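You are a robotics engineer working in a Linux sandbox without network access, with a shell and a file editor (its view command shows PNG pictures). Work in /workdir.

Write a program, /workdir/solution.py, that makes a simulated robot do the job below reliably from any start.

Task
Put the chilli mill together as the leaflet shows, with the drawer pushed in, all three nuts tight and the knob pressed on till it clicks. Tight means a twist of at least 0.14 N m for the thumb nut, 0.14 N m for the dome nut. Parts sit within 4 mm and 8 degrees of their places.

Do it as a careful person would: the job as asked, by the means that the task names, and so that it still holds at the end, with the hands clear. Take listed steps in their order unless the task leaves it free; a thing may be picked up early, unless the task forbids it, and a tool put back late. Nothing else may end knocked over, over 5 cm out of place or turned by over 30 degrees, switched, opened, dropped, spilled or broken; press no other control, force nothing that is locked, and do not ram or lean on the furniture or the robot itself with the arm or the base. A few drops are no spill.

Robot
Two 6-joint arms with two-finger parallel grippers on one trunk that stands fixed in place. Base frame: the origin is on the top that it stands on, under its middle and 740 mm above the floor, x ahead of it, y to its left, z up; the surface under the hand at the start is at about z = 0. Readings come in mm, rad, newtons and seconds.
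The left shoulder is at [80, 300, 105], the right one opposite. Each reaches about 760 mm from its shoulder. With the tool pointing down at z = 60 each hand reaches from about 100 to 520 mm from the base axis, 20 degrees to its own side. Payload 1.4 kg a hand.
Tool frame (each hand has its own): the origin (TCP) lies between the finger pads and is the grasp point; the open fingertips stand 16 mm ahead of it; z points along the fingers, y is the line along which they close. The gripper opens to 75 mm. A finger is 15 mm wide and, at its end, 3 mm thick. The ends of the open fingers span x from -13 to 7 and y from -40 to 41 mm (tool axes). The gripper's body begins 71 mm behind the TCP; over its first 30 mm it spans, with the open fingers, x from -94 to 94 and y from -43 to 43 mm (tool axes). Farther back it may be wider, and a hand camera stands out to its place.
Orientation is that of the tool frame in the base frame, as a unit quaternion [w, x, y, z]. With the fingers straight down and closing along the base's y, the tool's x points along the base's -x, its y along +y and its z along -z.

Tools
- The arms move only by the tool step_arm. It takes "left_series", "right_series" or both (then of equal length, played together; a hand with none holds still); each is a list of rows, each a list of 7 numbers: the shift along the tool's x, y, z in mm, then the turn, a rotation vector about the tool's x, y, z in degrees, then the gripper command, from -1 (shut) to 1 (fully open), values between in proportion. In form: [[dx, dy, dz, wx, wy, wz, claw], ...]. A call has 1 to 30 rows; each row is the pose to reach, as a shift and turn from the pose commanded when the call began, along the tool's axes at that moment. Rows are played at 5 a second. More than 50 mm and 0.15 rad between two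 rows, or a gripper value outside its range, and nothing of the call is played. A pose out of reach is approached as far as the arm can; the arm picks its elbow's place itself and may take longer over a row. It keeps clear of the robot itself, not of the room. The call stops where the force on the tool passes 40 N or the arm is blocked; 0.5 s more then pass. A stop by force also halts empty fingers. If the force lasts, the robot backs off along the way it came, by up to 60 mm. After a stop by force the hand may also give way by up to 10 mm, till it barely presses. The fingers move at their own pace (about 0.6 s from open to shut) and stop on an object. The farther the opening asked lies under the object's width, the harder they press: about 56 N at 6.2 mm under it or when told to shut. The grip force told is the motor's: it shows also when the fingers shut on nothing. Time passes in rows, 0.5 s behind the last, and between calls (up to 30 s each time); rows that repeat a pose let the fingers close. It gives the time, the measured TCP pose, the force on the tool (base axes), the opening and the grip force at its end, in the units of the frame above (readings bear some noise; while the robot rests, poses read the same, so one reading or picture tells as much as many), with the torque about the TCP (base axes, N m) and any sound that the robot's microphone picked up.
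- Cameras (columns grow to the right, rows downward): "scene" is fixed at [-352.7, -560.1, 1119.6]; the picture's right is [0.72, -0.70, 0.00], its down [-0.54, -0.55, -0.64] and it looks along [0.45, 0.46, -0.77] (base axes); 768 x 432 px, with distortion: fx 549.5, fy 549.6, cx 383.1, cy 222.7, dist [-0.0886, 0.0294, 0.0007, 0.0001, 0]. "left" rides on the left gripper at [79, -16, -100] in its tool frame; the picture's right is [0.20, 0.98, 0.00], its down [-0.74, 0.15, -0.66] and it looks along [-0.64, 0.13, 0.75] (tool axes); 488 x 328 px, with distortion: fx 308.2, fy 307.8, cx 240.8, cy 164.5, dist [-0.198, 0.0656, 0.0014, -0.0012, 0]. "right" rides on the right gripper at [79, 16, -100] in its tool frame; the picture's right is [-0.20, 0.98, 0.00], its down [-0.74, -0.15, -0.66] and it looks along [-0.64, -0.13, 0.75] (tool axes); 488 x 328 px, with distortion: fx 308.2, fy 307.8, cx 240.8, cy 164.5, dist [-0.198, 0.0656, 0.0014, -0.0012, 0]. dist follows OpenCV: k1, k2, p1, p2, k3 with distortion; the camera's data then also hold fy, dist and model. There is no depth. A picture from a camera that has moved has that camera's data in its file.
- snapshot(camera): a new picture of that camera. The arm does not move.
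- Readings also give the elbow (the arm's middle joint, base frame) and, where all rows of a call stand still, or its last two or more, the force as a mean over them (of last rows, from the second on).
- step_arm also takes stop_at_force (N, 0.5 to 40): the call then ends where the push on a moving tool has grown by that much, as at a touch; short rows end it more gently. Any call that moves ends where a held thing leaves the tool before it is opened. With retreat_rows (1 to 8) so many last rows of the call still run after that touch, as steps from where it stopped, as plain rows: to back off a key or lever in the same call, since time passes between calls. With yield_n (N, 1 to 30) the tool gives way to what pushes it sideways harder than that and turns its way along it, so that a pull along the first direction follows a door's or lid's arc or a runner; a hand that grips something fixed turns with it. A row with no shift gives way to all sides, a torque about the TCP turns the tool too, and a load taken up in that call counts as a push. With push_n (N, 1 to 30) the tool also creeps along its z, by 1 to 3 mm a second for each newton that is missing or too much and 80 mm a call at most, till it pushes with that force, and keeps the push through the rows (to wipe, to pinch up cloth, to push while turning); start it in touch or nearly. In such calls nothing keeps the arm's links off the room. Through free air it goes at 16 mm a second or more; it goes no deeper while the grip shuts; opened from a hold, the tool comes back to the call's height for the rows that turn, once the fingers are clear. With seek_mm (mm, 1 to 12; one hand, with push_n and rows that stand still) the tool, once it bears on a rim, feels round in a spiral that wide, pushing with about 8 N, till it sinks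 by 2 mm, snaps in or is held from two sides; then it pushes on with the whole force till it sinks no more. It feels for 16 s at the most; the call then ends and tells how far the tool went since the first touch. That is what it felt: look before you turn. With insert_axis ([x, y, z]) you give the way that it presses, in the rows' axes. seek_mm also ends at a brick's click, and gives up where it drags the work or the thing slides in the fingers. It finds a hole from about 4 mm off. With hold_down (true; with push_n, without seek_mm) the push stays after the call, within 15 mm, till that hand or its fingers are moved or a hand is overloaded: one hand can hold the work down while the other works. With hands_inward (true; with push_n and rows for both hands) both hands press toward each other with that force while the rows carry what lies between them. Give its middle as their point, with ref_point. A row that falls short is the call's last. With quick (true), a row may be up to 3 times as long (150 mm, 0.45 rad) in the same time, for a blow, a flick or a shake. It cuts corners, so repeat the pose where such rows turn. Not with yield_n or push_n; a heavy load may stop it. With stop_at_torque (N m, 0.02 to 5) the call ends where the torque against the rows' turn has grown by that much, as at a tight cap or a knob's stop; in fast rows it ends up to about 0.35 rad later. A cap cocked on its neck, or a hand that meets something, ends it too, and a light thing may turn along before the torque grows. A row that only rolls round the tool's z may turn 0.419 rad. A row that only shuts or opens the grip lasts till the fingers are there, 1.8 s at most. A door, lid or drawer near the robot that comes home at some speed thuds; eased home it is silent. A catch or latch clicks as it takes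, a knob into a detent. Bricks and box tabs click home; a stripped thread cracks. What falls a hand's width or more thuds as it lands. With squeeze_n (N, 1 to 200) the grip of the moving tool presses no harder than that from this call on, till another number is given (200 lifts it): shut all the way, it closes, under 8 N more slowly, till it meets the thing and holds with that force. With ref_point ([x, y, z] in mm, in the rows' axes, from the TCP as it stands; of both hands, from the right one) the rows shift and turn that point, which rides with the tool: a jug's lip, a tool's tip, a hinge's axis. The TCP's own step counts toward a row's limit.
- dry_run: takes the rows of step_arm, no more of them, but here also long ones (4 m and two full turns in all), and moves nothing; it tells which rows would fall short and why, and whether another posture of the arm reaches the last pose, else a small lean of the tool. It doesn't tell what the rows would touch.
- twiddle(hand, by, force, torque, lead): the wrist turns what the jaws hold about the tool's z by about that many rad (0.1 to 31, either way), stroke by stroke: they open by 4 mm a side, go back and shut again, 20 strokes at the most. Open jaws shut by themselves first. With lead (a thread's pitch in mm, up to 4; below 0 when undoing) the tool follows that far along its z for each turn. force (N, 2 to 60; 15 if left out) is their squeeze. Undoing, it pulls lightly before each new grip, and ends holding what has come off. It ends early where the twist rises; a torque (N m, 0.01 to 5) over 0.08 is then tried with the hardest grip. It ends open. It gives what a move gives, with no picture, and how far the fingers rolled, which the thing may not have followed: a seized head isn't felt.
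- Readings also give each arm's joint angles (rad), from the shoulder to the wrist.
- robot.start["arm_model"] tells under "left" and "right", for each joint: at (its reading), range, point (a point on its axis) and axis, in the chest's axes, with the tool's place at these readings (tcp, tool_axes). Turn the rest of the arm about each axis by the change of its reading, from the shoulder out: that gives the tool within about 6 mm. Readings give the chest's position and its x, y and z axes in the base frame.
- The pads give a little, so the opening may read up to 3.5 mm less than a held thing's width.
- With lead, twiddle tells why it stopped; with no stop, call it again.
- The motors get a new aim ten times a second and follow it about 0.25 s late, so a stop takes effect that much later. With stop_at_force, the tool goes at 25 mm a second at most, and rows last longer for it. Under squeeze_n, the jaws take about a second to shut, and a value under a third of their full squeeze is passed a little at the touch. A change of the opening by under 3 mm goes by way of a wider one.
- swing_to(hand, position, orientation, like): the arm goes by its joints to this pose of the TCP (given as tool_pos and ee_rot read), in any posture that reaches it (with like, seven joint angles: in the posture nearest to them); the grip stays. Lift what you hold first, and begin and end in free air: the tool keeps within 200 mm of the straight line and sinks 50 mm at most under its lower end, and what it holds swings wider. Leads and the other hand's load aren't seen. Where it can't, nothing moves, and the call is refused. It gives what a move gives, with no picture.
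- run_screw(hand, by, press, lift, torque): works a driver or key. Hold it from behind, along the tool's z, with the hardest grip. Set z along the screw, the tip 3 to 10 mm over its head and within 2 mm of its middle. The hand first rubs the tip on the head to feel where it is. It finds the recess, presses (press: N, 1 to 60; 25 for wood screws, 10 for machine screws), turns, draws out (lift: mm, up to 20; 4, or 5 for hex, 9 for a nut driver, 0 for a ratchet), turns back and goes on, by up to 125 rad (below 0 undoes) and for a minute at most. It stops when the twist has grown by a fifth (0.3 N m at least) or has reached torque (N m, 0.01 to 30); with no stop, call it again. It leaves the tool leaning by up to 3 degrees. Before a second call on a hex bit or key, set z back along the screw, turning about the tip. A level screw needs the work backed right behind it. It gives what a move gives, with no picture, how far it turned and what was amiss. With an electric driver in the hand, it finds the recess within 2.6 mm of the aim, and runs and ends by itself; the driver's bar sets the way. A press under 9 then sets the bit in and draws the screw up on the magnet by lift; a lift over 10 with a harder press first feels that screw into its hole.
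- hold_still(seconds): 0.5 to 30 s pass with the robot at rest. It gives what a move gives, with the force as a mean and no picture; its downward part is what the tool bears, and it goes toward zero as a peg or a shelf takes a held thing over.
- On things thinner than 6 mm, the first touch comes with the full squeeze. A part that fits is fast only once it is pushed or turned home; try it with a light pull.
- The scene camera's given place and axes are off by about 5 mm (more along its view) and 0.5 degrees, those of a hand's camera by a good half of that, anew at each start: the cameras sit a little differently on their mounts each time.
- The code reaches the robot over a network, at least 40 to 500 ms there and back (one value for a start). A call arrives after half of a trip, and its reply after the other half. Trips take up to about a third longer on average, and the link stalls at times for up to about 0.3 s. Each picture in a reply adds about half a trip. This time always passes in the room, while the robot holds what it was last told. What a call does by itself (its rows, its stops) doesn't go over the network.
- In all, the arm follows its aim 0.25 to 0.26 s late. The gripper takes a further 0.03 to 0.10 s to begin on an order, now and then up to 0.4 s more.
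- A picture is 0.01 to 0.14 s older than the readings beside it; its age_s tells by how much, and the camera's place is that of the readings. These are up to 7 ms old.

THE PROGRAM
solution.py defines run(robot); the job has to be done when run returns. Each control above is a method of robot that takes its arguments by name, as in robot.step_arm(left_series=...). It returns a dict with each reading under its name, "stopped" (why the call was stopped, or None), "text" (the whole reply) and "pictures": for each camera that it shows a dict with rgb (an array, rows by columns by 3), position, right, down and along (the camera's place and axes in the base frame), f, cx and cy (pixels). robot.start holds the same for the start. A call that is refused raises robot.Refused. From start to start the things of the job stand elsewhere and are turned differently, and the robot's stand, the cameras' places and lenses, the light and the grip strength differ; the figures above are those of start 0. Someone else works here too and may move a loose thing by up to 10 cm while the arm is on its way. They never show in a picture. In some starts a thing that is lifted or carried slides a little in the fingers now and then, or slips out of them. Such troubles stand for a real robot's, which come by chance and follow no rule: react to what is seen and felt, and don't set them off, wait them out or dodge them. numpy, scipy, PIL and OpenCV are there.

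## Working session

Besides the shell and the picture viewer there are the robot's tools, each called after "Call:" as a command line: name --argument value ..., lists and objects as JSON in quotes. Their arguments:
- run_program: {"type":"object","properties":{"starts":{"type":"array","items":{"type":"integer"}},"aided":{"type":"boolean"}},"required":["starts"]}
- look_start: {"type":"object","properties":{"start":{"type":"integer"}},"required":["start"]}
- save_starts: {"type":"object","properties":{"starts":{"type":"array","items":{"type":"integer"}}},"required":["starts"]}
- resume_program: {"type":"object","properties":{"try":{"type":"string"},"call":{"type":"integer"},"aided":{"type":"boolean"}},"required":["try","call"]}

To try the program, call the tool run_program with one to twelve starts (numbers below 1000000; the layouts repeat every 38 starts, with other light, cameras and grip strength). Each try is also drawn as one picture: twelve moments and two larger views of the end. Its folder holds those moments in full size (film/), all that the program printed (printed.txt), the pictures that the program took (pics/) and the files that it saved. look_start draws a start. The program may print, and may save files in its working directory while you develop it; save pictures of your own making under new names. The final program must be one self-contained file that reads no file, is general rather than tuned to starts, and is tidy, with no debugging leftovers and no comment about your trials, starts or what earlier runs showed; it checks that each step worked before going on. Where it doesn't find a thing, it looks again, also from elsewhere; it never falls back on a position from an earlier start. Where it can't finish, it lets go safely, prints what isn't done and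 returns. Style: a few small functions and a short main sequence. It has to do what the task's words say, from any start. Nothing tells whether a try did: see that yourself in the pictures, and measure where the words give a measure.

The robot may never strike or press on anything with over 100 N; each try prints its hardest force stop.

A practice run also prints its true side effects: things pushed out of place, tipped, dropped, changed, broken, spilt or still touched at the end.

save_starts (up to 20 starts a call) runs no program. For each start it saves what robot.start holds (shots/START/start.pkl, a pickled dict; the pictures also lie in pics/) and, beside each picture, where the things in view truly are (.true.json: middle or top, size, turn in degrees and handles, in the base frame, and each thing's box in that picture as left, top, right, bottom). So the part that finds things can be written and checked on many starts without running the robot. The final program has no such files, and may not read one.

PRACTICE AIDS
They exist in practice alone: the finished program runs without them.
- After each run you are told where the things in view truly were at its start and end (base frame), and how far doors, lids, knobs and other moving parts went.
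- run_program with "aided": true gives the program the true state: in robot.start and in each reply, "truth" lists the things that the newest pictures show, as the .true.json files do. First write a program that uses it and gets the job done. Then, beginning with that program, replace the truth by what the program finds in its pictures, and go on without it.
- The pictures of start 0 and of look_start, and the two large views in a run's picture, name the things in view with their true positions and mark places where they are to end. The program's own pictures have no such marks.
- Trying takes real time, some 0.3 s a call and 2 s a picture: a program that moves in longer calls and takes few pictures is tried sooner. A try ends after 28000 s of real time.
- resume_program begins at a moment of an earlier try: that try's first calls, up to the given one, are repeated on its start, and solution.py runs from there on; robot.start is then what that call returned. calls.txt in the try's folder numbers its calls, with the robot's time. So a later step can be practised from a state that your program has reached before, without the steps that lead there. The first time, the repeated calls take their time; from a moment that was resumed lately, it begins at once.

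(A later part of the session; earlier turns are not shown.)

```bash
cd /workdir/dev; cat src/10_geometry.py src/20_shapes.py
```

```text
"""Puts the chilli mill together as its leaflet shows.

Lengths are in mm and poses are 4 x 4 matrices. A twist is a shift followed by a rotation vector
in degrees, like a row of step_arm. Things are located by fitting their edges to the pictures.
"""
import re
from contextlib import suppress
from dataclasses import dataclass, field
from functools import cache, cached_property
from itertools import product

import cv2
import numpy as np
from numpy.linalg import inv, norm
from scipy.ndimage import maximum_filter, minimum_filter
from scipy.spatial.transform import Rotation


class Trouble(Exception):
    """A step did not work."""


# ---------------------------------------------------------------- geometry

def unit(v):
    return v / np.maximum(norm(v, axis=-1, keepdims=True), 1e-9)


def frame(axes, origin):
    pose = np.zeros(np.shape(axes)[:-2] + (4, 4))
    pose[..., :3, :3], pose[..., :3, 3], pose[..., 3, 3] = axes, origin, 1
    return pose


def twist(x):
    x = np.asarray(x, float)
    axes = Rotation.from_rotvec(x.reshape(-1, 6)[:, 3:], degrees=True).as_matrix()
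    return frame(axes.reshape(x.shape[:-1] + (3, 3)), x[..., :3])


def untwist(pose):
    turn = Rotation.from_matrix(pose[..., :3, :3].reshape(-1, 3, 3)).as_rotvec(degrees=True)
    return np.concatenate([pose[..., :3, 3], turn.reshape(pose.shape[:-2] + (3,))], -1)


def move(x=0, y=0, z=0, roll=0, pitch=0, yaw=0):
    """The pose of a twist; arrays give an array of poses."""
    return twist(np.stack(np.broadcast_arrays(x, y, z, roll, pitch, yaw), -1))


def apply(pose, points):
    return points @ np.swapaxes(pose[..., :3, :3], -1, -2) + pose[..., None, :3, 3]


def spread(*sigmas):
    return np.diag(np.square(sigmas, dtype=float))


def lean(pose):
    """Degrees between a pose's z and the vertical."""
    return np.degrees(np.arccos(np.clip(pose[..., 2, 2], -1, 1)))


def heading(pose):
    return np.degrees(np.arctan2(pose[..., 1, 0] - pose[..., 0, 1], pose[..., 0, 0] + pose[..., 1, 1]))


def wrap(angle, period=360):
    return (angle + period / 2) % period - period / 2


# ---------------------------------------------------------------- shapes

def lathe(*profile, at=(0, 0, 0), sides=32):
    """A solid of revolution from (radius, height) pairs; six sides give a hexagon by its flats."""
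    angle = np.arange(sides) * 2 * np.pi / sides
    grow = 1 / np.cos(np.pi / sides) ** (1 if sides == 6 else 0.6)
    ring = grow * np.c_[np.cos(angle), np.sin(angle), 0 * angle]
    return np.array([r * ring + (0, 0, z) for r, z in profile]) + at


def tube(inner, outer, z0, z1, **options):
    return lathe((inner, z0), (outer, z0), (outer, z1), (inner, z1), (inner, z0), **options)


def loft(*rectangles):
    """A solid through rectangles given as (x0, x1, y0, y1, z)."""
    return np.array([[(x0, y0, z), (x1, y0, z), (x1, y1, z), (x0, y1, z)]
                     for x0, x1, y0, y1, z in rectangles], float)


def box(x0, x1, y0, y1, z0, z1):
    middle = ((x0 + x1) / 2,) * 2 + ((y0 + y1) / 2,) * 2
    return loft((*middle, z0), (x0, x1, y0, y1, z0), (x0, x1, y0, y1, z1), (*middle, z1))


def mouth(radius, z, **options):
    """The rim of a hole in a flat top."""
    return lathe((radius + 1, z + 0.02), (radius, z + 0.02), (radius, z - 0.5), **options)


def along_x(solid):
    return solid[..., [2, 0, 1]]


def hidden(points, faces):
    """Which points lie behind one of the faces, seen from the origin."""
    normal = np.cross(faces[:, 2] - faces[:, 0], faces[:, 3] - faces[:, 1])
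    depth = (normal * faces[:, 0]).sum(1)
    front = depth < -1e-6
    faces, normal, depth = faces[front], normal[front], depth[front]
    ray = unit(points)
    behind = (points - 0.7 * ray) @ normal.T < depth
    for k in range(4):
        behind &= ray @ np.cross(faces[:, k], faces[:, k - 1]).T >= -1e-9
    return behind.any(1)


class Shape:
    """Solids as faces that hide, edge pieces that show and rounded blocks to keep clear of."""

    def __init__(self, *solids, step=1.5):
        faces, edges = [], []
        for rings in solids:
            onward = np.roll(rings, -1, 1)
            quads = np.stack([rings[:-1], onward[:-1], onward[1:], rings[1:]], 2)
            normal = unit(np.cross(quads[:, :, 2] - quads[:, :, 0], quads[:, :, 3] - quads[:, :, 1]))
            faces.append(quads.reshape(-1, 4, 3))
            edges.append(np.stack([rings[:-1], rings[1:], normal, np.roll(normal, 1, 1)], 2).reshape(-1, 4, 3))
            n = len(normal) - (not np.allclose(rings[0], rings[-1]))
            edges.append(np.stack([rings[1:], onward[1:], normal, np.roll(normal, -1, 0)], 2)[:n].reshape(-1, 4, 3))
        self.faces = np.concatenate(faces)
        start, end, left, right = np.concatenate(edges).transpose(1, 0, 2)
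        bend = (left * right).sum(1)
        count = np.ceil(norm(end - start, axis=1) / step - 1e-3).astype(int) * (bend < 0.9999)
        edge = np.repeat(np.arange(len(count)), count)
        self.pieces = (end - start)[edge] / count[edge, None]
        rank = np.arange(len(edge)) - (np.cumsum(count) - count)[edge]
        self.points = start[edge] + (rank[:, None] + 0.5) * self.pieces
        self.normals, self.sharp = np.stack([left[edge], right[edge]]), bend[edge] < 0.8
        low, high = (np.array([end(s, axis=(0, 1)) for s in solids]) for end in (np.min, np.max))
        round_ = np.array([s.shape[1] > 4 and np.ptp(s[0, :, 2]) == np.ptp(s[1, :, 2]) == 0 for s in solids])
        self.blocks = (low + high) / 2, (high - low) / 2, round_ * (high - low)[:, 1] / 2
        self.middle = (low.min(0) + high.max(0)) / 2
        self.radius = norm(self.points - self.middle, axis=1).max()

    @cached_property
    def filling(self):
        """Middles and radii of balls that fill the blocks."""
        pitch = max(self.radius / 6, 7)
        grid = self.middle + pitch * np.array(list(product(range(-6, 7), repeat=3)))
        radii = np.minimum(5 - self.distance(grid), 0.7 * pitch)
        return grid[radii > 1], radii[radii > 1]

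    def outline(self, eye):
        """Indices of the edge pieces that show from eye."""
        facing = (self.normals * unit(eye - self.points)).sum(2)
        rim = (facing[0] > 0) != (facing[1] > 0)
        index = np.flatnonzero(rim | self.sharp & (facing > 0.05).all(0))
        return index[~hidden(self.points[index] - eye, self.faces - eye)]

    def distance(self, points):
        """Signed distance of points from the blocks."""
        nearest = np.inf
        for middle, half, corner in zip(*self.blocks):
            x, y, z = (abs(points[..., k] - middle[k]) - half[k] for k in range(3))
            flat = corner_distance(x + corner, y + corner) - corner
            nearest = np.minimum(nearest, corner_distance(flat, z))
        return nearest


def corner_distance(a, b):
    return np.sqrt(np.maximum(a, 0) ** 2 + np.maximum(b, 0) ** 2) + np.minimum(np.maximum(a, b), 0)


def case_shape():
    plate = loft((-54, 54, -79, 79, 72.15), (-55.4, 55.4, -80.9, 80.9, 72.15), (-55.4, 55.4, -80.9, 80.9, 79.8),
                 (-18.9, 18.9, -18.9, 18.9, 79.8), (-18.9, 18.9, -18.9, 18.9, 72.15), (0, 0, 0, 0, 72.15))
    body = along_x(loft((-29.5, 29.5, 21.3, 60.6, 35), (-29.5, 29.5, 21.3, 60.6, -54.8),
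                        (-79.5, 79.5, 21.29, 72.14, -54.8), (-79.5, 79.5, 21.29, 72.14, 54.8), (0, 0, 50, 50, 54.8)))
    plinth = loft(*[(d - 76.1, 65.2 - d, d - 91, 91 - d, z) for d, z in
                    [(9, 0), (3, 0), (0.9, 0.9), (0, 3), (0, 4.5), (0.9, 6.3), (3, 7), (20, 7)]])
    studs = [lathe((3.9, 79.81), (2.7, 79.81), (2.7, 96.7), (1.9, 98), (0, 98), at=(0, y, 0), sides=16) for y in (66, -66)]
    return Shape(plate, body, box(-73.2, 54.8, -79.5, 79.5, 7, 21.3), plinth, *studs, mouth(14.8, 72.15), step=3)


def drawer_solids():
    tray = loft((0, 0, 0, 0, 0), (-25.2, 65, -27.9, 27.9, 0), (-25.2, 65, -27.9, 27.9, 35.4),
                (-25.19, 61.5, -24.3, 24.3, 35.4), (-25.19, 61.5, -24.3, 24.3, 3.8), (0, 0, 0, 0, 3.8))
    pull = along_x(lathe((0, -54), (7, -54), (8.9, -51.9), (8.9, -42.9), (4.8, -42.9), (4.8, -32.4), sides=20))
    return tray, box(-32.4, -25.2, -32.7, 32.7, 0, 41.4), pull + (0, 0, 22.9)


def finger_shape(side):
    return Shape(loft(*[(x0, x1, *sorted((side * y0, side * y1)), z) for x0, x1, y0, y1, z in [
        (0, 0, 9, 9, -62), (-71.9, 6.6, 3.7, 27.7, -62), (-28.7, 6.7, 0.57, 7.2, -13),
        (-5.2, 6.5, -0.3, 2.6, 13.6), (0, 0, 1, 1, 13.6)]]))


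CASE = case_shape()
BOARD = Shape(loft(*[(-159.4, 159.4, -379.5, 379.5, z) for z in (1, 8.6)], (0, 0, 0, 0, 8.6)), step=8)
BOARD_TOP, CASE_TOP, CRANK_HEIGHT = 10, 79.8, 164.3
BOARD_UNDER_CASE = move(19.5, 0, -BOARD_TOP)
FINGERS = {side: finger_shape(side) for side in (1, -1)}
PALM = Shape(box(-94, 12, -50, 50, -82, -58), step=50)
HAND = Shape(box(-94, 12, -65, 65, -105, -58), box(-72, 7, -50, 50, -58, -13), box(-29, 7, -42, 42, -13, 14),
             box(-90, 0, -45, 45, -260, -105), box(0, 108, -40, 40, -135, -82), step=50)
LINK = Shape(box(-40, 300, -45, 45, -45, 45), step=50)
WRIST = Shape(box(35, 110, -35, 35, 0, 110), step=50)
ARM_FOOT = Shape(box(-38, 38, -102, 102, 0, 22), box(-45, 45, -45, 45, 0, 75), lathe((0, 0), (50, 0), (50, 140), (0, 140)), step=50)
MAST_FOOT = Shape(lathe((0, 0), (52, 0), (52, 35), (0, 35)), lathe((0, 35), (36, 35), (36, 120), (0, 120)), step=50)
MAST = Shape(lathe((0, 0), (34, 0), (34, 600), (0, 600)), step=50)
DRAWER_LANE = Shape(box(-200, -50, -48, 48, 12, 60), step=50)
UNSEEN = Shape(box(-160, 160, -380, 380, 0, 140), step=50)
CLUTTER = Shape(lathe((0, 0), (22, 0), (22, 34), (0, 34), sides=8), step=50)
LEAFLET_ROOM = Shape(box(0, 120, -310, 310, 0, 290), step=50)
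WALL = Shape(box(-500, 420, 612, 700, 0, 900), step=500)
DISH = Shape(loft((-61, 61, -98.5, 98.5, 0), (-62.5, 62.5, -100, 100, 12), (-58, 58, -95.5, 95.5, 12.1),
                  (-56, 56, -93.5, 93.5, 3), (0, 0, 0, 0, 3)), step=6)
DISH_FOOD = Shape(box(-44, 44, -84, 84, 0, 34), step=50)
LEAFLETS_BY_BOARD, DISH_BY_BOARD = move([186, 15], [0, -945], pitch=22), move(-65, -510)


# Colours as View.tints gives them, and how far they vary.
STEEL = (0.02, -0.02, -0.45), (0.125, 0.185, 0.8)
IRON = (0, 0.05, -1.35), (0.12, 0.19, 0.74)
BRASS = (0.27, -1.0, -0.6), (0.2, 0.43, 1.0)
RED = (0.98, -0.04, -1.45), (0.41, 0.19, 0.75)
OAK = (0.27, -0.39, -0.85), (0.2, 0.28, 0.69)
WALNUT = (0.3, -0.24, -0.88), (0.21, 0.24, 0.69)


@dataclass(frozen=True, eq=False)
class Kind:
    """A kind of part. Its frame is upright as fitted, with z through the place where it is gripped."""
    name: str
    shape: Shape
    colour: tuple
    symmetry: int           # yaws that look alike
    width: float            # between the fingers
    heights: tuple          # of the finger pads
    tipping: float          # the lean from which it still falls back upright
    grip_step: int = 10     # degrees between the directions it can be gripped from
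    reversible: bool = False


DRAWER = Kind('drawer', Shape(*drawer_solids(), step=2.5), OAK, 1, 56, (22, 28), 50, 180)
PULL = Kind('drawer pull', Shape(*(s + (66, 0, 0) for s in drawer_solids())), BRASS, 1, 0, (21,), 0)
SPINDLE = Kind('spindle', Shape(
    lathe((0, 0), (13.7, 0), (13.7, 6.8), (6.2, 22.4), (0, 22.4)), lathe((5.9, 22.4), (5.9, 99.1), (5.3, 99.6), (0, 99.6)),
    lathe((3.9, 99.6), (3.9, 109.4), (0, 109.4), sides=6),
    lathe((2.9, 109.4), (2.9, 120.4), (2, 121.9), (0, 121.9), sides=16)), STEEL, 6, 12, (54, 64), 10)
RING = Kind('burr ring', Shape(box(-17.8, 17.8, -17.8, 17.8, 0, 17.3), mouth(14.7, 17.3), mouth(14.7, 0) * (1, -1, -1)),
            STEEL, 4, 36, (14, 16), 55, 90, reversible=True)
HOPPER = Kind('hopper', Shape(
    lathe((0, 0), (29.3, 0), (29.3, 58.1), (26.8, 58.1), (25.6, 25), (0, 25)), box(-8.8, 8.8, -61, 61, 0, 4.69),
    *[tube(3.4, 11, 0, 4.7, at=(0, y, 0), sides=20) for y in (66, -66)], step=2), RED, 2, 58.5, (42, 48), 40)
NUT = Kind('thumb nut', Shape(lathe((3.2, 0), (8.2, 0), (8.2, 5.1)), tube(3.2, 12.35, 5.1, 15)), BRASS, 36, 24.7, (10, 12, 6), 38)
LID = Kind('lid', Shape(tube(6.5, 25, 0, 5.5), tube(6.5, 29.6, 5.5, 8.1), tube(6.5, 11.85, 8.1, 20.9)), IRON, 36, 23.7, (17, 19), 70)
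SPACER = Kind('spacer ring', Shape(tube(7.3, 16.8, 0, 11)), BRASS, 36, 33.6, (7.5, 9), 65, reversible=True)
CRANK = Kind('crank', Shape(
    lathe((0, 0), (10.8, 0), (10.8, 11.7), (0, 11.7)), mouth(4.25, 11.7, sides=6), box(-6.75, 6.75, -85.7, -5, 0.3, 5.4),
    lathe((4.9, 5.41), (3.9, 5.41), (3.9, 25.1), (2.9, 25.9), (0, 25.9), at=(0, -78.1, 0), sides=16)), STEEL, 1, 21.6, (8, 9.5), 45)
DOME = Kind('dome nut', Shape(lathe((3.2, 4), (3.2, 0), (12.4, 0), (12.4, 13.3), (9.9, 17.1), (4.95, 20), (0, 20.2))),
            STEEL, 36, 24.8, (8, 10), 50)
KNOB = Kind('knob', Shape(lathe((4.2, 4), (4.2, 0), (9.8, 0), (11.5, 11.4), (14.1, 21.5), (13.9, 28.7), (10.5, 34.1), (0, 35.1))),
            WALNUT, 36, 28, (23, 26), 20)
CRANK_PIN = Kind('crank pin', Shape(lathe((0, 0), (3.9, 0), (3.9, 20), (0, 20))), STEEL, 36, 7.8, (11.3, 13.3), 0)
PARTS = (DRAWER, SPINDLE, RING, HOPPER, NUT, NUT, LID, SPACER, CRANK, DOME, KNOB)


@dataclass(eq=False)
class Thing:
    shape: Shape
    pose: np.ndarray
    kind: Kind = None
    failed: list = field(default_factory=list)      # (carry, penalty, degrees it extends to) that did not work
    vetted: bool = False                            # its pose agrees with pictures from two sides

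    @property
    def middle(self):
        return apply(self.pose, self.shape.middle)[0]

    def distance(self, points):
        return self.shape.distance((points - self.pose[:3, 3]) @ self.pose[:3, :3])
```

```bash
cd /workdir/dev; cat src/40_arm.py
```

```text
# ---------------------------------------------------------------- arms

PAD = 9                     # the middle of the finger pads lies this far ahead of the TCP
OPEN = 75
AXES = (2, 1, 1, 1, 0, 2)   # of the joints: swivel, shoulder, elbow, wrist pitch, wrist yaw, roll
STIFFNESS = np.array([80, 80, 80, 10, 10, 10])     # of the joints, N m per rad
# How far a joint sags, and how far friction keeps it behind its aim: in rad, without and per unit of leverage.
SAG = np.array([(0, -3.3, -22, -4.5, 0, 0), (0, 7.9, 22.4, 26.3, 0, 0)]) / 1000
DRAG = np.array([(5, 1.2, 5.6, 7.5, 17, 14), (0, 16.2, 12, 50, 0, 0)]) / 1000
# Errors of the readings: joint offsets, sag of the pitch joints, place of the base, and a rest that varies with posture.
ERRORS = spread(*[0.025] * 6, *[0.015] * 3, 11, 11, 3, *[0.004] * 6)

# Rods that the robot keeps apart, as (frame, start, end, radius): foot, shoulder, upper arm, forearm, wrist, hand.
RODS = [(7, (16, 84, 38), (16, -84, 38), 26), (0, (6, 0, 91), (14, 0, 103), 55), (1, (27, 0, -11), (226, 0, 22), 38),
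        (2, (-36, 0, -21), (250, 0, -22), 53), (3, (0, 0, -33), (74, 0, 74), 31), (6, (-44, 0, -168), (-44, 0, -166), 35),
        *((6, (1, 37 * side, 15), (x, 57 * side, -63), 3) for side in (1, -1) for x in (3, -98)),
        (6, (-41, 63, -65), (-41, -63, -65), 1)]
MAST_RODS = np.array([(-6, 0, 6), (10, 0, 69)]), np.array([(2, 0, 13), (-203, 0, 531)]), np.array([61, 20])


def rod_gap(some, others):
    """The least gap between two sets of rods, each given as (starts, extents, radii)."""
    u, v, w = some[1][..., None, :], others[1][..., None, :, :], some[0][..., None, :] - others[0][..., None, :, :]
    uu, uv, vv, uw, vw = (np.einsum('...k,...k', a, b) for a, b in ((u, u), (u, v), (v, v), (u, w), (v, w)))
    s = np.clip((uv * vw - uw * vv) / (uu * vv - uv ** 2 + 1e-6), 0, 1)
    t = np.clip((uv * s + vw) / vv, 0, 1)
    s = np.clip((uv * t - uw) / uu, 0, 1)
    return (norm(w + s[..., None] * u - t[..., None] * v, axis=-1) - some[2][:, None] - others[2]).min((-1, -2))


def spin(axis, angle):
    """Poses turned about one coordinate axis by angles in radians."""
    pose = np.zeros(np.shape(angle) + (4, 4)) + np.eye(4)
    a, b = (axis + 1) % 3, (axis + 2) % 3
    pose[..., a, a] = pose[..., b, b] = np.cos(angle)
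    pose[..., b, a], pose[..., a, b] = np.sin(angle), -np.sin(angle)
    return pose


def hand_balls(side, opening):
    """The hand as rows of (x, y, z, radius, room wanted) in the tool's frame."""
    balls = []
    for z, count in ((13.2, 4), (8, 4), (2, 4), (-5, 5), (-13, 5), (-24, 5), (-38, 5), (-54, 4)):
        radius = np.interp(z, (-62, -13, 13.6), (14, 3.6, 1.5))
        back = np.interp(z, (-62, -13, 13.6), (-74, -33, -7))
        balls += [(x, y * (opening / 2 + radius), z, radius, np.interp(z, (-30, 13), (12, 4)))
                  for x in np.linspace(back + radius, 7 - radius, count) for y in (1, -1)]
    balls += [(x, y * (opening / 2 + 10), z, 9, 11) for x, z in ((-88, -64), (-74, -60)) for y in (1, -1)]
    balls += [(x, y, -86, 20, 14) for x in (-78, -44, -8) for y in (-30, 0, 30)]
    balls += [(-44, 0, z, 38, 15) for z in (-115, -160)]
    y = -16 if side == 'left' else 16
    return np.array(balls + [(85, y, -107, 26, 12), (55, y, -108, 9, 12), (30, y, -116, 9, 12), (5, y, -124, 9, 12)])


def hand_cover(tool, opening):
    """The parts of the hand that show in its camera."""
    return [Thing(shape, tool @ move(y=side * opening / 2)) for side, shape in FINGERS.items()] + [Thing(PALM, tool)]


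class Arm:
    """One arm: its kinematics, the errors of its readings as learnt from pictures, and its moves."""

    def __init__(self, robot, side, sounds):
        self.robot, self.side, self.sounds, self.twin = robot, side, sounds, None
        model, chest = robot.start['arm_model'][side], np.array(robot.start['chest position'])
        joints = [0, 1, 3, 4, 5, 6]
        points, axes = np.array(model['point'])[joints] + chest, np.array(model['axis'])[joints]
        tool = frame(Rotation.from_matrix(np.transpose(model['tool_axes'])).as_matrix(), model['tcp'] + chest)
        wrist = points[4] + axes[4] * ((points[5] - points[4]) @ axes[4])
        self.base = points[0] * (1, 1, 0)
        self.shoulder = norm((points[1] - self.base)[:2]), points[1, 2]
        self.lengths = norm(np.diff([*points[1:4], wrist], axis=0), axis=1)
        self.offset = (tool[:3, 3] - wrist) @ tool[:3, :3]
        self.links = [move(*self.base), move(self.shoulder[0], 0, self.shoulder[1]), move(self.lengths[0]),
                      move(self.lengths[1]), move(self.lengths[2], pitch=90), move()]
        self.read = self.inverse(tool)
        ranges = np.array(model['range'])[joints]
        middle = (self.read + ranges.mean(1) - np.array(model['at'])[joints]) * (0, 1, 1, 1, 0, 0)
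        self.limits = middle - np.ptp(ranges, axis=1) / 2, middle + np.ptp(ranges, axis=1) / 2
        self.limits[0][2] = 0.25                                # the elbow stays bent

        self.stated_mount = inv(tool) @ View(robot.start['pictures'][side]).pose
        self.mount, self.mount_spread = self.stated_mount, spread(2, 2, 3.5, 0.2, 0.2, 0.2)
        self.error, self.error_spread = np.zeros(18), ERRORS
        self.sighted_at, self.white = self.read, np.full(3, 160)
        self.aim, self.adrift = self.read, True                 # adrift: the commanded pose is not known exactly
        self.trim = np.zeros((2, 6))                            # corrects SAG and DRAG
        self.claw, self.opening = 1.0, robot.start[side + '_width']
        self.refusals = []                                      # (joints, mm that the robot stops short of them)
        self.load, self.grip = None, None                       # the thing held, and its pose in the tool's frame
        self.parked = self.nearest(move(*self.base, yaw=30 * np.sign(self.base[1])) @ move(215, 0, 260, pitch=160))

    def chain(self, joints):
        """The frames of the six joints and of the tool."""
        frames, pose = [], np.eye(4)
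        for k, link in enumerate(self.links):
            pose = pose @ link @ spin(AXES[k], joints[..., k])
            frames.append(pose)
        return frames + [pose @ move(*self.offset)]

    def forward(self, joints):
        return self.chain(joints)[-1]

    def inverse(self, tool):
        """Joint angles for tool poses; the elbow is straight for a pose out of reach."""
        x, y, z = np.moveaxis(apply(tool, -self.offset[None])[..., 0, :] - self.base, -1, 0)
        swivel = np.arctan2(y, x)
        local = spin(2, -swivel) @ tool
        pitch = np.arctan2(-local[..., 2, 2], local[..., 0, 2])
        yaw = np.arcsin(np.clip(-local[..., 1, 2], -1, 1))
        roll = np.arctan2(local[..., 1, 0], local[..., 1, 1])
        upper, fore, hand = self.lengths
        out, down = np.hypot(x, y) - self.shoulder[0] - hand * np.cos(pitch), self.shoulder[1] - z - hand * np.sin(pitch)
        elbow = np.arccos(np.clip((out ** 2 + down ** 2 - upper ** 2 - fore ** 2) / (2 * upper * fore), -1, 1))
        shoulder = np.arctan2(down, out) - np.arctan2(fore * np.sin(elbow), upper + fore * np.cos(elbow))
        return np.stack([swivel, shoulder, elbow, pitch - shoulder - elbow, yaw, roll], -1)

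    def leverage(self, joints):
        """A measure of the weight that each joint bears."""
        reach = self.lengths * np.cos(np.cumsum(joints[..., 1:4], -1)) * (1, 1, 2)
        leverage = np.zeros(joints.shape)
        leverage[..., 1:4] = np.cumsum(reach[..., ::-1], -1)[..., ::-1] / 300
        return leverage

    def bias(self, read, error):
        """True joint angles less their readings."""
        return error[..., :6] + error[..., 12:] + error[..., [6, 6, 7, 8, 6, 6]] * self.leverage(read)

    def tool_at(self, read, error=None):
        """Where the tool truly is at these readings."""
        error = self.error if error is None else error
        tool = self.forward(read + self.bias(read, error))
        tool[..., :3, 3] += error[..., 9:12]
        return tool

    def joints_for(self, tool):
        """The readings at which the tool is truly at these poses."""
        true = self.inverse(move(*-self.error[9:12]) @ tool)
        return true - self.bias(true - self.bias(true, self.error), self.error)

    def nearest(self, tool, point=(0, 0, 0)):
        """Joints for tool poses; where the joint limits ask for it, the tool leans about a point of it."""
        low, high = self.limits[0] + 0.05, self.limits[1] - 0.05
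        joints, wanted = self.joints_for(tool), tool @ move(*point)

        def miss(joints):
            return untwist(inv(wanted) @ self.tool_at(joints) @ move(*point)) * (1, 1, 1, 0.3, 0.3, 0.3)

        for _ in range(12 * np.any((joints < low) | (joints > high))):
            joints = np.clip(joints, low, high)
            error = miss(joints)[..., None]
            slopes = (np.stack([miss(joints + step) for step in 1e-4 * np.eye(6)], -2) - error[..., None, :, 0]) / 1e-4
            slopes *= ~np.where((slopes @ error)[..., 0] > 0, joints <= low, joints >= high)[..., None]
            damping = 30 + 300 * norm(error[..., :3, :], axis=-2, keepdims=True)
            joints = joints - np.linalg.solve(slopes @ np.swapaxes(slopes, -1, -2) + damping * np.eye(6), slopes @ error)[..., 0]
        return np.clip(joints, low, high)

    def slack(self, joints):
        return np.minimum(joints - self.limits[0], self.limits[1] - joints)

    def rods(self, joints):
        frames = self.chain(joints) + [spin(2, 0 * joints[..., 0]) @ move(*self.base)]
        y = -np.sign(self.base[1])
        rods = [*RODS, (6, (87, 16 * y, -110), (82, 27 * y, -112), 12)]
        ends = np.stack([apply(frames[k], np.array([start, end])) for k, start, end, _ in rods], -3)
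        return ends[..., 0, :], ends[..., 1, :] - ends[..., 0, :], np.array([rod[3] for rod in rods])

    def self_gap(self, joints, others):
        """About the room that is left before the robot keeps the arm off itself, the mast or the other arm."""
        rods, other = self.rods(joints), self.twin.rods(others)
        trunk, hand, limb = ([rods[0][..., k, :], rods[1][..., k, :], rods[2][k]] for k in (slice(3), slice(5, None), slice(3, None)))
        return np.minimum(rod_gap(hand, trunk), rod_gap(limb, [np.concatenate(both) for both in zip(other, MAST_RODS)]))

    def refusal_cost(self, joints):
        """What postures cost for being near one that the robot was found to stop short of."""
        costs = [(15 + 8 * short) * (abs(joints - barred).max(-1) < 0.07) for barred, short in self.refusals]
        return np.max([0 * joints[..., 0], *costs], 0)

    def allows(self, tool):
        """Ask the robot whether it lets the tool come down to a pose, unless its answer is already counted in."""
        above, there = self.nearest(np.array([move(z=120) @ tool, tool]))
        if self.refusal_cost(there):
            return True
        path = np.r_[np.linspace(self.read, above, 5)[1:], np.linspace(above, there, 5)[1:]]
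        rows = untwist(inv(self.forward(self.aim)) @ self.forward(path + self.lead(path, self.ways(path))))
        text = self.robot.dry_run(**{self.side + '_series': np.c_[rows, np.zeros(8)].tolist()})['text']
        refusal = re.search(r'short by ([\d.]+) mm.*no clear posture', text)
        if refusal:
            self.refusals.append((there, float(refusal[1])))
        return not refusal

    @property
    def tool(self):
        return self.tool_at(self.read)

    def balls(self, joints, opening):
        """Middles, radii and room wanted of balls that cover the hand and the arm."""
        frames = self.chain(joints + self.bias(joints, self.error))
        hand = hand_balls(self.side, opening)
        middles = [apply(frames[6], hand[:, :3])]
        middles += [apply(frames[k], np.outer(shares, (self.lengths[k - 1], 0, 0)))
                    for k, shares in ((1, (0.75, 1)), (2, (0.25, 0.5, 0.75, 1)))]
        middles += [apply(frames[3], np.array([(74, 0, 40), (74, 0, 75)]))]
        return (np.concatenate(middles, -2) + self.error[9:12],
                np.r_[hand[:, 3], [45] * 6, 37, 37], np.r_[hand[:, 4], [20] * 8])

    def body(self):
        """The arm as things that the other one keeps clear of."""
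        frames = self.chain(self.read + self.bias(self.read, self.error))
        return [Thing(shape, move(*self.error[9:12]) @ frames[k]) for shape, k in ((LINK, 1), (LINK, 2), (WRIST, 3), (HAND, 6))]

    def call(self, control, **arguments):
        """Use one of the robot's controls and take in its readings; a stop cancels the aims of both arms."""
        try:
            reply = getattr(self.robot, control)(**arguments)
        except self.robot.Refused as refusal:
            self.adrift = True
            raise Trouble('a move is refused: %s' % refusal)
        axes = Rotation.from_quat(np.roll(reply[self.side + '_ee_rot'], -1)).as_matrix()
        self.read = self.inverse(frame(axes, reply[self.side + '_tool_pos']))
        self.opening = reply[self.side + '_width']
        self.sounds.append(reply.get('heard'))
        if self.load:
            self.load.pose = self.tool @ self.grip
        for arm in (self, self.twin) if reply['stopped'] else ():
            arm.aim, arm.adrift = arm.read, True
        return reply

    def reset_aim(self):
        """Command the pose that the arm has."""
        joints, here = self.read, self.forward(self.read)
        with suppress(Trouble):
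            self.call('swing_to', hand=self.side, position=here[:3, 3].tolist(),
                      orientation=np.roll(Rotation.from_matrix(here[:3, :3]).as_quat(), 1).tolist())
            self.aim, self.adrift = joints, False

    def play(self, rows, **options):
        """One call of step_arm with rows of six joints and the claw; give its reply and the rows that are left."""
        aims = np.r_[[self.aim], rows[:30, :6]]
        tools, played = self.forward(aims), len(aims) - 1
        series = np.c_[untwist(inv(tools[0]) @ tools[1:]), rows[:30, 6]]
        reply = self.call('step_arm', **{self.side + '_series': series.tolist()}, **options)
        self.claw = rows[played - 1, 6]
        if reply['stopped']:
            return reply, rows[:0]
        self.aim = aims[played]
        barred = re.search(r'out of reach.*row (\d+):.*short by ([\d.]+)', reply['text'])
        if barred:
            played, short = int(barred[1]), float(barred[2])
            self.refusals.append((aims[played] - self.lead(aims[played], 0), short))
            share = min(short / (norm((tools[played] - tools[played - 1])[:3, 3]) + 1e-6), 1)
            self.aim, self.adrift = aims[played] + share * (aims[played - 1] - aims[played]), True
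            if short > 30:
                raise Trouble('a place is out of reach for the %s arm' % self.side)
        return reply, rows[played:]

    def command(self, aims, claws=None, **options):
        """Send joint aims in rows short enough for step_arm, going on past a few that the robot bars."""
        rows = np.c_[np.clip(aims, self.limits[0] + 0.003, self.limits[1] - 0.003),
                     np.broadcast_to(self.claw if claws is None else claws, len(aims))]
        for _ in range(8):
            if self.adrift:
                self.reset_aim()
            legs = np.linspace(np.r_[[self.aim], rows[:-1, :6]], rows[:, :6], 9, axis=1)
            counts = [int(strides(self.forward(leg)).sum() * (0.39 if 'quick' in options else 1.15)) + 1 for leg in legs]
            reply, rows = self.play(np.concatenate([np.linspace([*leg[0], row[6]], row, count + 1)[1:]
                                                    for leg, row, count in zip(legs, rows, counts)]), **options)
            if not len(rows):
                return reply
        raise Trouble('a way is out of reach for the %s arm' % self.side)

    def lead(self, joints, way):
        """How far the aims must lie beyond joints that move a way, from -1 to 1."""
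        leverage = self.leverage(joints)
        return way * (DRAG[0] + DRAG[1] * abs(leverage) + self.trim[1]) - SAG[0] - SAG[1] * leverage + self.trim[0]

    def ways(self, path):
        return np.clip(np.diff(path, axis=0, prepend=self.read[None]) / 0.0015, -1, 1)

    def ahead(self, path):
        """The aims that take the joints along a path in spite of friction, sag and the wrist's lag."""
        lag = np.diff(path, axis=0, append=path[-1:]) * (0, 0, 0, 0.45, 0.45, 0.45)
        return path + self.lead(path, self.ways(path)) + lag

    def follow(self, path, rest=2, **options):
        aims = self.ahead(np.atleast_2d(path))
        return self.command([*aims, *[aims[-1]] * rest], **options)

    def line(self, goal, speed=100):
        """Joints for rows along a straight line to a tool pose, at about that many mm a second."""
        start = self.tool
        change = untwist(inv(start) @ goal)
        count = int(max(norm(change[:3]), 3 * norm(change[3:])) * 5 / speed) + 1
        return self.nearest(start @ twist(np.outer(np.arange(1, count + 1) / count, change)))

    def through(self, vias):
        """Joints by way of these ones, in steps of under half a row."""
        lengths = strides(self.forward(np.linspace(vias[:-1], vias[1:], 5))).sum(0)
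        return np.concatenate([np.linspace(start, end, int(2.4 * length) + 2)[1:]
                               for start, end, length in zip(vias, vias[1:], lengths) if length > 0.05] or [vias[-1:]])

    def settle(self, path, within=1.0, limit=5):
        """Follow a path, then creep up on its end, learning the trim; tell whether the tool has come to stick."""
        trim = self.trim
        for count in range(6):
            way = self.ways(path)[-1]
            reply = self.follow(path, rest=1)
            path, miss = path[-1:], np.clip(path[-1] - self.read, -0.012, 0.012) * (abs(way) == 1)
            self.trim = np.clip(0.97 * self.trim + 0.35 * np.array([miss, miss * way]), -0.012, 0.012)
            leaning = reply['stopped'] or 'leant on' in reply['text']
            off = np.inf if leaning else norm((self.forward(path[0]) - self.forward(self.read))[:3, 3])
            if off < within:
                return False
            if leaning or count > 1 and off > 10:
                break
        sticking = off > within + 0.7
        if sticking:
            self.trim = trim / 2
        if off > limit:
            raise Trouble('the %s arm does not get to its place' % self.side)
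        return sticking

    def strain(self, joints, point, force):
        """How far the aims must lie beyond these joints to exert a force at a point."""
        frames = self.chain(joints)
        torques = [np.cross(point - f[:3, 3], force) @ f[:3, axis] for f, axis in zip(frames, AXES)]
        return np.array(torques) / 1000 / STIFFNESS

    def skid(self, point):
        """How a point of the hand gives way for each mm that it is pushed up."""
        yielded = self.tool_at(self.read + self.strain(self.read, point, (0, 0, 0.1)))
        shift = apply(yielded @ inv(self.tool), point)[0] - point
        return shift / shift[2]

    def set_opening(self, opening, **options):
        claw = np.clip(2 * opening / OPEN - 1, -1, 1)
        if claw != self.claw or self.adrift or options:
            self.command([self.read + self.lead(self.read, 0)] * 2, claw, **options)

    def holds(self, kind):
        return abs(self.opening + 1 - kind.width) < 5

    def snapshot(self):
        view = View(self.robot.snapshot(camera=self.side)['pictures'][self.side])
        self.read = self.inverse(view.pose @ inv(self.stated_mount))
        self.anchor(view)
        return view

    def anchor(self, view):
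        """Place the camera, the fingers and the load where the arm is now believed to be."""
        tool = self.tool
        view.pose = tool @ self.mount
        view.cover = hand_cover(tool, self.opening)
        if self.load:
            self.load.pose = tool @ self.grip

    def sight_fingers(self, view):
        """Learn from the fingers' edges how the camera sits on the hand."""
        edges = view.edges(view.cover[:2])
        edges = edges[apply(inv(self.tool), edges[:, 0])[:, 2] > -50]
        fit = fit_edges(view, edges, view.pose, self.mount_spread)
        if fit.support > 0.3:
            self.mount, self.mount_spread = self.mount @ inv(twist(fit.twist)), fit.spread + spread(*[0.1] * 3, *[0.02] * 3)
            self.anchor(view)
        return fit

    def sight(self, view, fixed, others):
        """Learn the arm's errors from where fixed things show; doubt what was learnt before if they fit badly."""
        keep = np.exp(-norm(self.read - self.sighted_at) / 0.5)
        fade = np.r_[np.ones(12), [keep] * 6]
        self.error, self.error_spread = self.error * fade, fade[:, None] * self.error_spread * fade
        self.error_spread[12:, 12:] += spread(4, 4, 4, 4, 4, 8) * (1.25 - keep ** 2) / 1e6
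        self.sighted_at = self.read
        self.anchor(view)
        error, tool, edges, best = self.error, self.tool, view.edges(fixed, others), Fit(np.zeros(6), None, 0.3)
        slopes = -untwist(inv(tool) @ self.tool_at(self.read, error + 1e-4 * np.eye(18))).T / 1e-4
        for known, handicap in ((self.error_spread, 0), (self.error_spread + ERRORS / 2, 0.1)):
            prior = slopes @ known @ slopes.T
            fit = fit_edges(view, edges, tool, prior)
            if fit.support - handicap > best.support and fit.length > 250 + 4000 * handicap:
                best, gain = fit, known @ slopes.T @ inv(prior)
                self.error, self.error_spread = error + gain @ fit.twist, known - gain @ (prior - fit.spread) @ gain.T
            if best.support > 0.47 or fit.length < 650:
                break
        self.anchor(view)
        return best


def strides(tools):
    """The steps between tool poses as shares of the longest row that step_arm takes."""
    steps = untwist(inv(tools[:-1]) @ tools[1:])
    return np.maximum(norm(steps[..., :3], axis=-1) / 50, norm(steps[..., 3:], axis=-1) / 8.5)
```

```bash
cd /workdir/dev; cat src/50_plan.py
```

```text
# ---------------------------------------------------------------- planning

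BLOCKED = 1000              # the cost of a pose that collides or is out of reach
TOO_DEAR = 100
AZIMUTHS = np.arange(0, 360, 10)
TILTS = np.arange(-172.5, 181, 7.5)
SKEWS = [move(z=PAD - abs(angle) / 7, roll=angle) @ move(z=-PAD) for angle in (0, 12, -12, 24, -24, 36, -36)]


@cache
def grips(kind):
    """Tool poses in a part's frame by (azimuth, tilt, height), and what each costs by itself."""
    azimuth, tilt, height = np.meshgrid(AZIMUTHS, TILTS, kind.heights, indexing='ij')
    tools = move(z=height, yaw=azimuth) @ move(pitch=180 - tilt) @ move(z=-PAD)
    hand = hand_balls('left', kind.width + 6.5)
    gap = kind.shape.distance(apply(tools, hand[:, :3])) - hand[:, 3]
    clear = (gap > np.where(hand[:, 2] > -70, 2.5, 8)).all(-1) & (azimuth % kind.grip_step == 0)
    return tools, np.where(clear, ((tilt - 8) / 45) ** 2 + 0.05 * abs(height - kind.heights[0]), BLOCKED)


def without(things, *unwanted):
    return [thing for thing in things if thing not in unwanted]


def lifted(pose, rise=30):
    """The way straight up from a pose."""
    return move(z=np.linspace(0, rise, 3)) @ pose


def shortfall(share, bulk=0):
    """The cost of having only this share of the room wanted; what is bulky minds the last bit the most."""
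    lack = np.maximum(1 - share, 0)
    return (lack ** 2 + bulk * lack ** 6).sum(-1) + BLOCKED * (share < 0).any(-1)


class Bench:
    """What is known of the things around the robot."""

    def __init__(self, robot):
        self.robot, self.sounds = robot, []
        self.arms = [Arm(robot, side, self.sounds) for side in ('left', 'right')]
        self.arms[0].twin, self.arms[1].twin = self.arms[::-1]
        self.case = self.board = self.dish = None
        self.loose, self.fitted, self.clutter = [], [], []
        self.lost = []                  # parts that are gone from where they were, till they are found again
        self.mistakes = []              # all parts that were ever gone from where they were thought to be
        self.hints = []                 # what may be parts, during a search
        self.vain_looks = 0             # since a part was last picked up; they make the search less choosy
        self.unsteady = CRANK, KNOB     # fitted parts with too much play to place a camera by

    def near_arms(self):
        return [arm for arm in self.arms if abs(arm.base[1] - self.case.pose[1, 3]) < 760]

    def things(self):
        return [self.case, *self.fitted, *self.loose]

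    def missing(self):
        kinds = [part.kind for part in self.loose + self.fitted]
        return [kind for kind in dict.fromkeys(PARTS) if kinds.count(kind) < PARTS.count(kind)]

    def has_snapped(self):
        return bool(re.search('snap|click', str(self.sounds)))

    def off_board(self, points):
        """How far points lie outside the board's outline; below zero inside it."""
        x, y, _ = np.moveaxis(abs((points - self.board.pose[:3, 3]) @ self.board.pose[:3, :3]), -1, 0)
        return corner_distance(x - 160, y - 380)

    def level(self, points):
        """The height of the table, the board, the case or its empty pocket under points."""
        on_case = self.case.distance(points * (1, 1, 0) + (0, 0, 60)) < 0
        pocket = (abs(points - self.case.pose[:3, 3])[..., :2].max(-1) < 18) & (len(self.fitted) < 2)
        return BOARD_TOP * (self.off_board(points) < 0) + CASE_TOP * on_case - 7.5 * pocket

    def way_out(self, part):
        """Poses straight up from a part till it is free; over the case that is above all of the mill."""
        foot = part.pose[:3, 3]
        rise = self.case.pose[2, 3] + (200 if self.fitted[1:] else 110) - foot[2] if self.level(foot) > CASE_TOP else 0
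        return lifted(part.pose, max(rise, 30))

    def resting(self, shape, pose):
        """A pose moved up or down till the shape stands on what lies under it."""
        points = apply(pose, shape.points[::3])
        return move(z=(self.level(points) - points[:, 2]).max()) @ pose

    def forget(self, part):
        """A part is not where it was thought to be."""
        self.loose.remove(part)
        self.lost.append(part)
        self.mistakes.append(part)

    def fixtures(self):
        trunk = move(*np.mean([arm.error[9:11] for arm in self.arms], 0))
        return [Thing(MAST_FOOT, trunk), Thing(MAST, trunk @ move(z=80, pitch=-20)),
                *(Thing(ARM_FOOT, trunk @ move(*arm.base)) for arm in self.arms)]

    def obstacles(self):
        around = [self.dish, Thing(DISH_FOOD, self.dish.pose), Thing(WALL, move(*self.board.pose[:2, 3])),
                  *(Thing(LEAFLET_ROOM, pose) for pose in self.board.pose @ LEAFLETS_BY_BOARD)]
        return [*self.things(), *self.clutter, *self.hints, *self.fixtures(), *around]

    def crowding(self, points, radii, room, obstacles):
        """The cost of balls coming near the table, the board and the obstacles."""
        share = (np.minimum(points[..., 2], self.board.distance(points)) - radii) / np.maximum(room - 2.5, 1.5)
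        radii, room = np.broadcast_to(radii, share.shape), np.broadcast_to(room, share.shape)
        for thing in obstacles:
            near = ((points - thing.middle) ** 2).sum(-1) < (thing.shape.radius + radii + room) ** 2
            if near.any():
                share[near] = np.minimum(share[near], (thing.distance(points[near]) - radii[near]) / room[near])
        return shortfall(share.clip(-0.1), radii)

    def posture_cost(self, arm, joints, opening, obstacles):
        """What postures cost for being near joint limits, a straight elbow, the robot itself or obstacles."""
        cost = 4 * shortfall((arm.slack(joints) - 0.03) / 0.15) + 25 * np.maximum(0.9 - joints[:, 2], 0) ** 2
        cost += arm.refusal_cost(joints)
        free = cost < BLOCKED
        if free.any():
            gaps = arm.self_gap(joints[free], arm.twin.read if arm.twin.load else arm.twin.parked)
            cost[free] += 9 * shortfall((gaps[:, None] + 4) / 26) + self.crowding(*arm.balls(joints[free], opening), obstacles) / 2
        return cost

    def stance_costs(self, kind, way, obstacles, so_far=0, skew=move(), dip=0.2):
        """By (arm, azimuth, tilt, height), so_far plus the cost of gripping a part at way[0] and holding it along the way."""
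        tools, own = grips(kind)
        tools = tools @ skew
        costs = np.where((own < BLOCKED) & (tools[..., :3, 2] @ way[0][2, :3] < -dip), np.zeros((2, 1, 1, 1)) + so_far, BLOCKED)
        wide = min(kind.width + 12, OPEN)
        stances = [(way[0], 0, wide), (move(z=12) @ way[0], 38, wide)] + [(pose, 0, kind.width) for pose in way[1:]]
        for arm, cost in zip(self.arms, costs):
            for pose, back, opening in stances:
                free = cost < TOO_DEAR
                if free.any():
                    joints = arm.joints_for(pose @ tools[free] @ move(z=-back))
                    cost[free] += self.posture_cost(arm, joints, opening, obstacles + (arm.twin.body() if arm.twin.load else [])) / 2
            free = cost < TOO_DEAR
            middle, eyes = apply(way[0], kind.shape.middle), (way[0] @ tools[free] @ arm.mount)[:, None, :3, 3]
            sight = middle + np.linspace(0.2, 0.8, 7)[:, None] * (eyes - middle)
            cost[free] += np.minimum(self.crowding(sight, 4, 10, obstacles), 4)
        return np.where(costs < TOO_DEAR, costs, BLOCKED)

    def path_cost(self, arm, path):
        """What joint rows cost for coming near anything with the arm or its load."""
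        points, radii, room = arm.balls(path, arm.opening)
        if arm.load:
            carried, sizes = arm.load.shape.filling
            points = np.concatenate([points, apply(arm.tool_at(path) @ arm.grip, carried)], 1)
            radii, room = np.r_[radii, sizes], np.r_[room, [4] * len(carried)]
        costs = self.crowding(points, radii, room + 16, without(self.obstacles() + arm.twin.body(), arm.load))
        costs[:min(np.argmin(costs >= BLOCKED), 4)] /= 20      # the way out of a tight place
        return (3 * costs + np.clip(18 - arm.self_gap(path, arm.twin.read), 0, 50) ** 2 / 15 + arm.refusal_cost(path) / 2).sum()

    def route(self, arm, goal):
        """Joint rows from here to the goal, raised and swung in or out as far as what lies between asks."""
        ends = arm.tool_at(np.array([arm.read, goal]))
        x, y, _ = unit((arm.base - ends[:, :3, 3]) * (1, 1, 0)).T[:, None] * np.array([[0], [70], [-60], [-120]])
        heights = np.array([70, 120, 170, 220, 270, 330, 400])[:, None, None]
        options = [[arm.read, goal]]
        options += [[arm.read, np.r_[swivel, end[1:]], goal]
                    for swivel in np.linspace(arm.read[0], goal[0], 7)[1:6] for end in (arm.read, goal)]
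        for (rise, fall), *swung in arm.nearest(move(x, y, np.maximum(heights - ends[:, 2, 3], 0)) @ ends):
            options += [[arm.read, rise, *vias, fall, goal] for vias in ([], *swung[:2])]
            options += [[arm.read, *vias, goal] for vias in swung[1:]]
        best, least = None, np.inf
        for path in sorted((arm.through(np.array(vias)) for vias in options), key=len):
            if 0.3 * len(path) < least and (cost := 0.3 * len(path) + self.path_cost(arm, path)) < least:
                best, least = path, cost
        if least >= 3 * BLOCKED:
            raise Trouble('there is no free way for the %s arm' % arm.side)
        return best[(len(best) - 1) % 2::2]


@dataclass
class Carry:
    """One way to take a part from where it lies to a goal."""
    cost: float
    arm: Arm
    tool: np.ndarray        # the grip, in the part's frame
    goal: np.ndarray
    final: bool = True      # or the goal is a stopover
    skew: np.ndarray = field(default_factory=move)      # the hand closes leaning sideways, and that tips the part

    def pick(self, part):
        return part.pose @ self.tool @ self.skew


def cheapest(costs):
    return np.unravel_index(costs.argmin(), costs.shape)


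def free_places(bench, part, obstacles, count=6):
    """Places on the board with room for a part, near it and the mill but apart from each other."""
    x, y = np.meshgrid(np.arange(-110, 111, 20), np.arange(-340, 341, 20))
    places = apply(bench.board.pose, np.c_[x.ravel(), y.ravel(), np.full(x.size, 25)])
    room = np.min([15 - bench.off_board(places), *(thing.distance(places) for thing in obstacles)], 0) - part.kind.width / 2
    worth = np.minimum(room, 65) - 0.08 * sum(norm(places - thing.middle, axis=1) for thing in (part, bench.case))
    found = []
    while len(found) < count and (room > 20).any():
        found.append(places[np.argmax(np.where(room > 20, worth, -np.inf))])
        room[norm(places - found[-1], axis=1) < 100] = 0
    return found


def stopovers(bench, part, leans, tools):
    """Poses in which a part may be let go on the board, each with the pose that it then rests in.

    The part leans about the line along which one of the tools closes.
    """
    obstacles = [Thing(DRAWER_LANE, bench.case.pose), *without(bench.obstacles(), part)]
    tilts = {tuple(np.round(sign * angle * unit(tool[:3, 1] * (1, 1, 0)))) for tool in tools for angle in leans for sign in (1, -1)}
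    for place, tilt, yaw in product(free_places(bench, part, obstacles), sorted(tilts), range(0, 360, 30)):
        angle = norm(tilt)
        final = 0 if angle <= part.kind.tipping else 90 if abs(angle - 90) < 16 else angle
        poses = move(*place, yaw=yaw) @ move(0, 0, 0, *np.outer(unit(np.array(tilt)), (angle, final))) @ move(*-part.shape.middle)
        held, rest = (bench.resting(part.shape, pose) for pose in poses)
        points = apply(held, part.shape.points[::8])
        if bench.off_board(points).max() < -4 and all(thing.distance(points).min() > 16 for thing in obstacles):
            yield held, rest


def pick_costs(bench, part, obstacles):
    """What each grip costs where a part lies, and the index of the skew that it needs."""
    (tools, own), costs = grips(part.kind), []
    for index, skew in enumerate(SKEWS):
        costs.append(bench.stance_costs(part.kind, bench.way_out(part), obstacles, own + 4 * ((index + 1) // 2), skew))
        for carry, penalty, angle in part.failed:
            near = norm(untwist(inv(tools @ skew) @ carry.tool @ carry.skew)[..., 3:], axis=-1) < angle
            costs[-1][bench.arms.index(carry.arm)] += penalty * near
        if costs[0].min() < 6:
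            break
    return np.min(costs, 0), np.argmin(costs, 0)


def plan(bench, part, way, aside=False):
    """The cheapest carry that brings a part to way[0] or, failing that, to where it can be gripped better."""
    kind, obstacles = part.kind, without(bench.obstacles(), part)
    tools, own = grips(kind)
    turns = np.arange(0, len(AZIMUTHS), len(AZIMUTHS) // kind.symmetry)
    there = bench.stance_costs(kind, way, obstacles)
    there = np.array([np.roll(there, -turn, 1) for turn in turns])
    here, skews = pick_costs(bench, part, obstacles)
    direct = here + there + BLOCKED * (aside | (skews > 0))
    turn, side, *grip = cheapest(direct)
    best = Carry(direct.min(), bench.arms[side], tools[tuple(grip)], way[0] @ move(yaw=AZIMUTHS[turns[turn]]))
    for leans, fee in (([0], 5), ([0.8 * kind.tipping, 90], 12), ([104], 20), ([135, 180], 60)):
        if best.cost < fee + 1 or here.min() >= BLOCKED or leans[0] and lean(part.pose) < 40 and best.cost < BLOCKED:
            break
        for held, rest in stopovers(bench, part, leans, [tools[cheapest(costs)] for costs in here if costs.min() < BLOCKED]):
            first = bench.stance_costs(kind, lifted(held), obstacles, np.where(here + fee < best.cost, here, BLOCKED))
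            if first.min() + fee < min(best.cost, TOO_DEAR):
                second = bench.stance_costs(kind, lifted(rest), obstacles, own + there.min(0)).min()
                cost = fee + first.min() + min(second, 60 + lean(rest) / 5) + norm((held - part.pose)[:3, 3]) / 200
                if cost < best.cost:
                    side, *grip = cheapest(first)
                    best = Carry(cost, bench.arms[side], tools[tuple(grip)], held, False, SKEWS[skews[(side, *grip)]])
    return best
```

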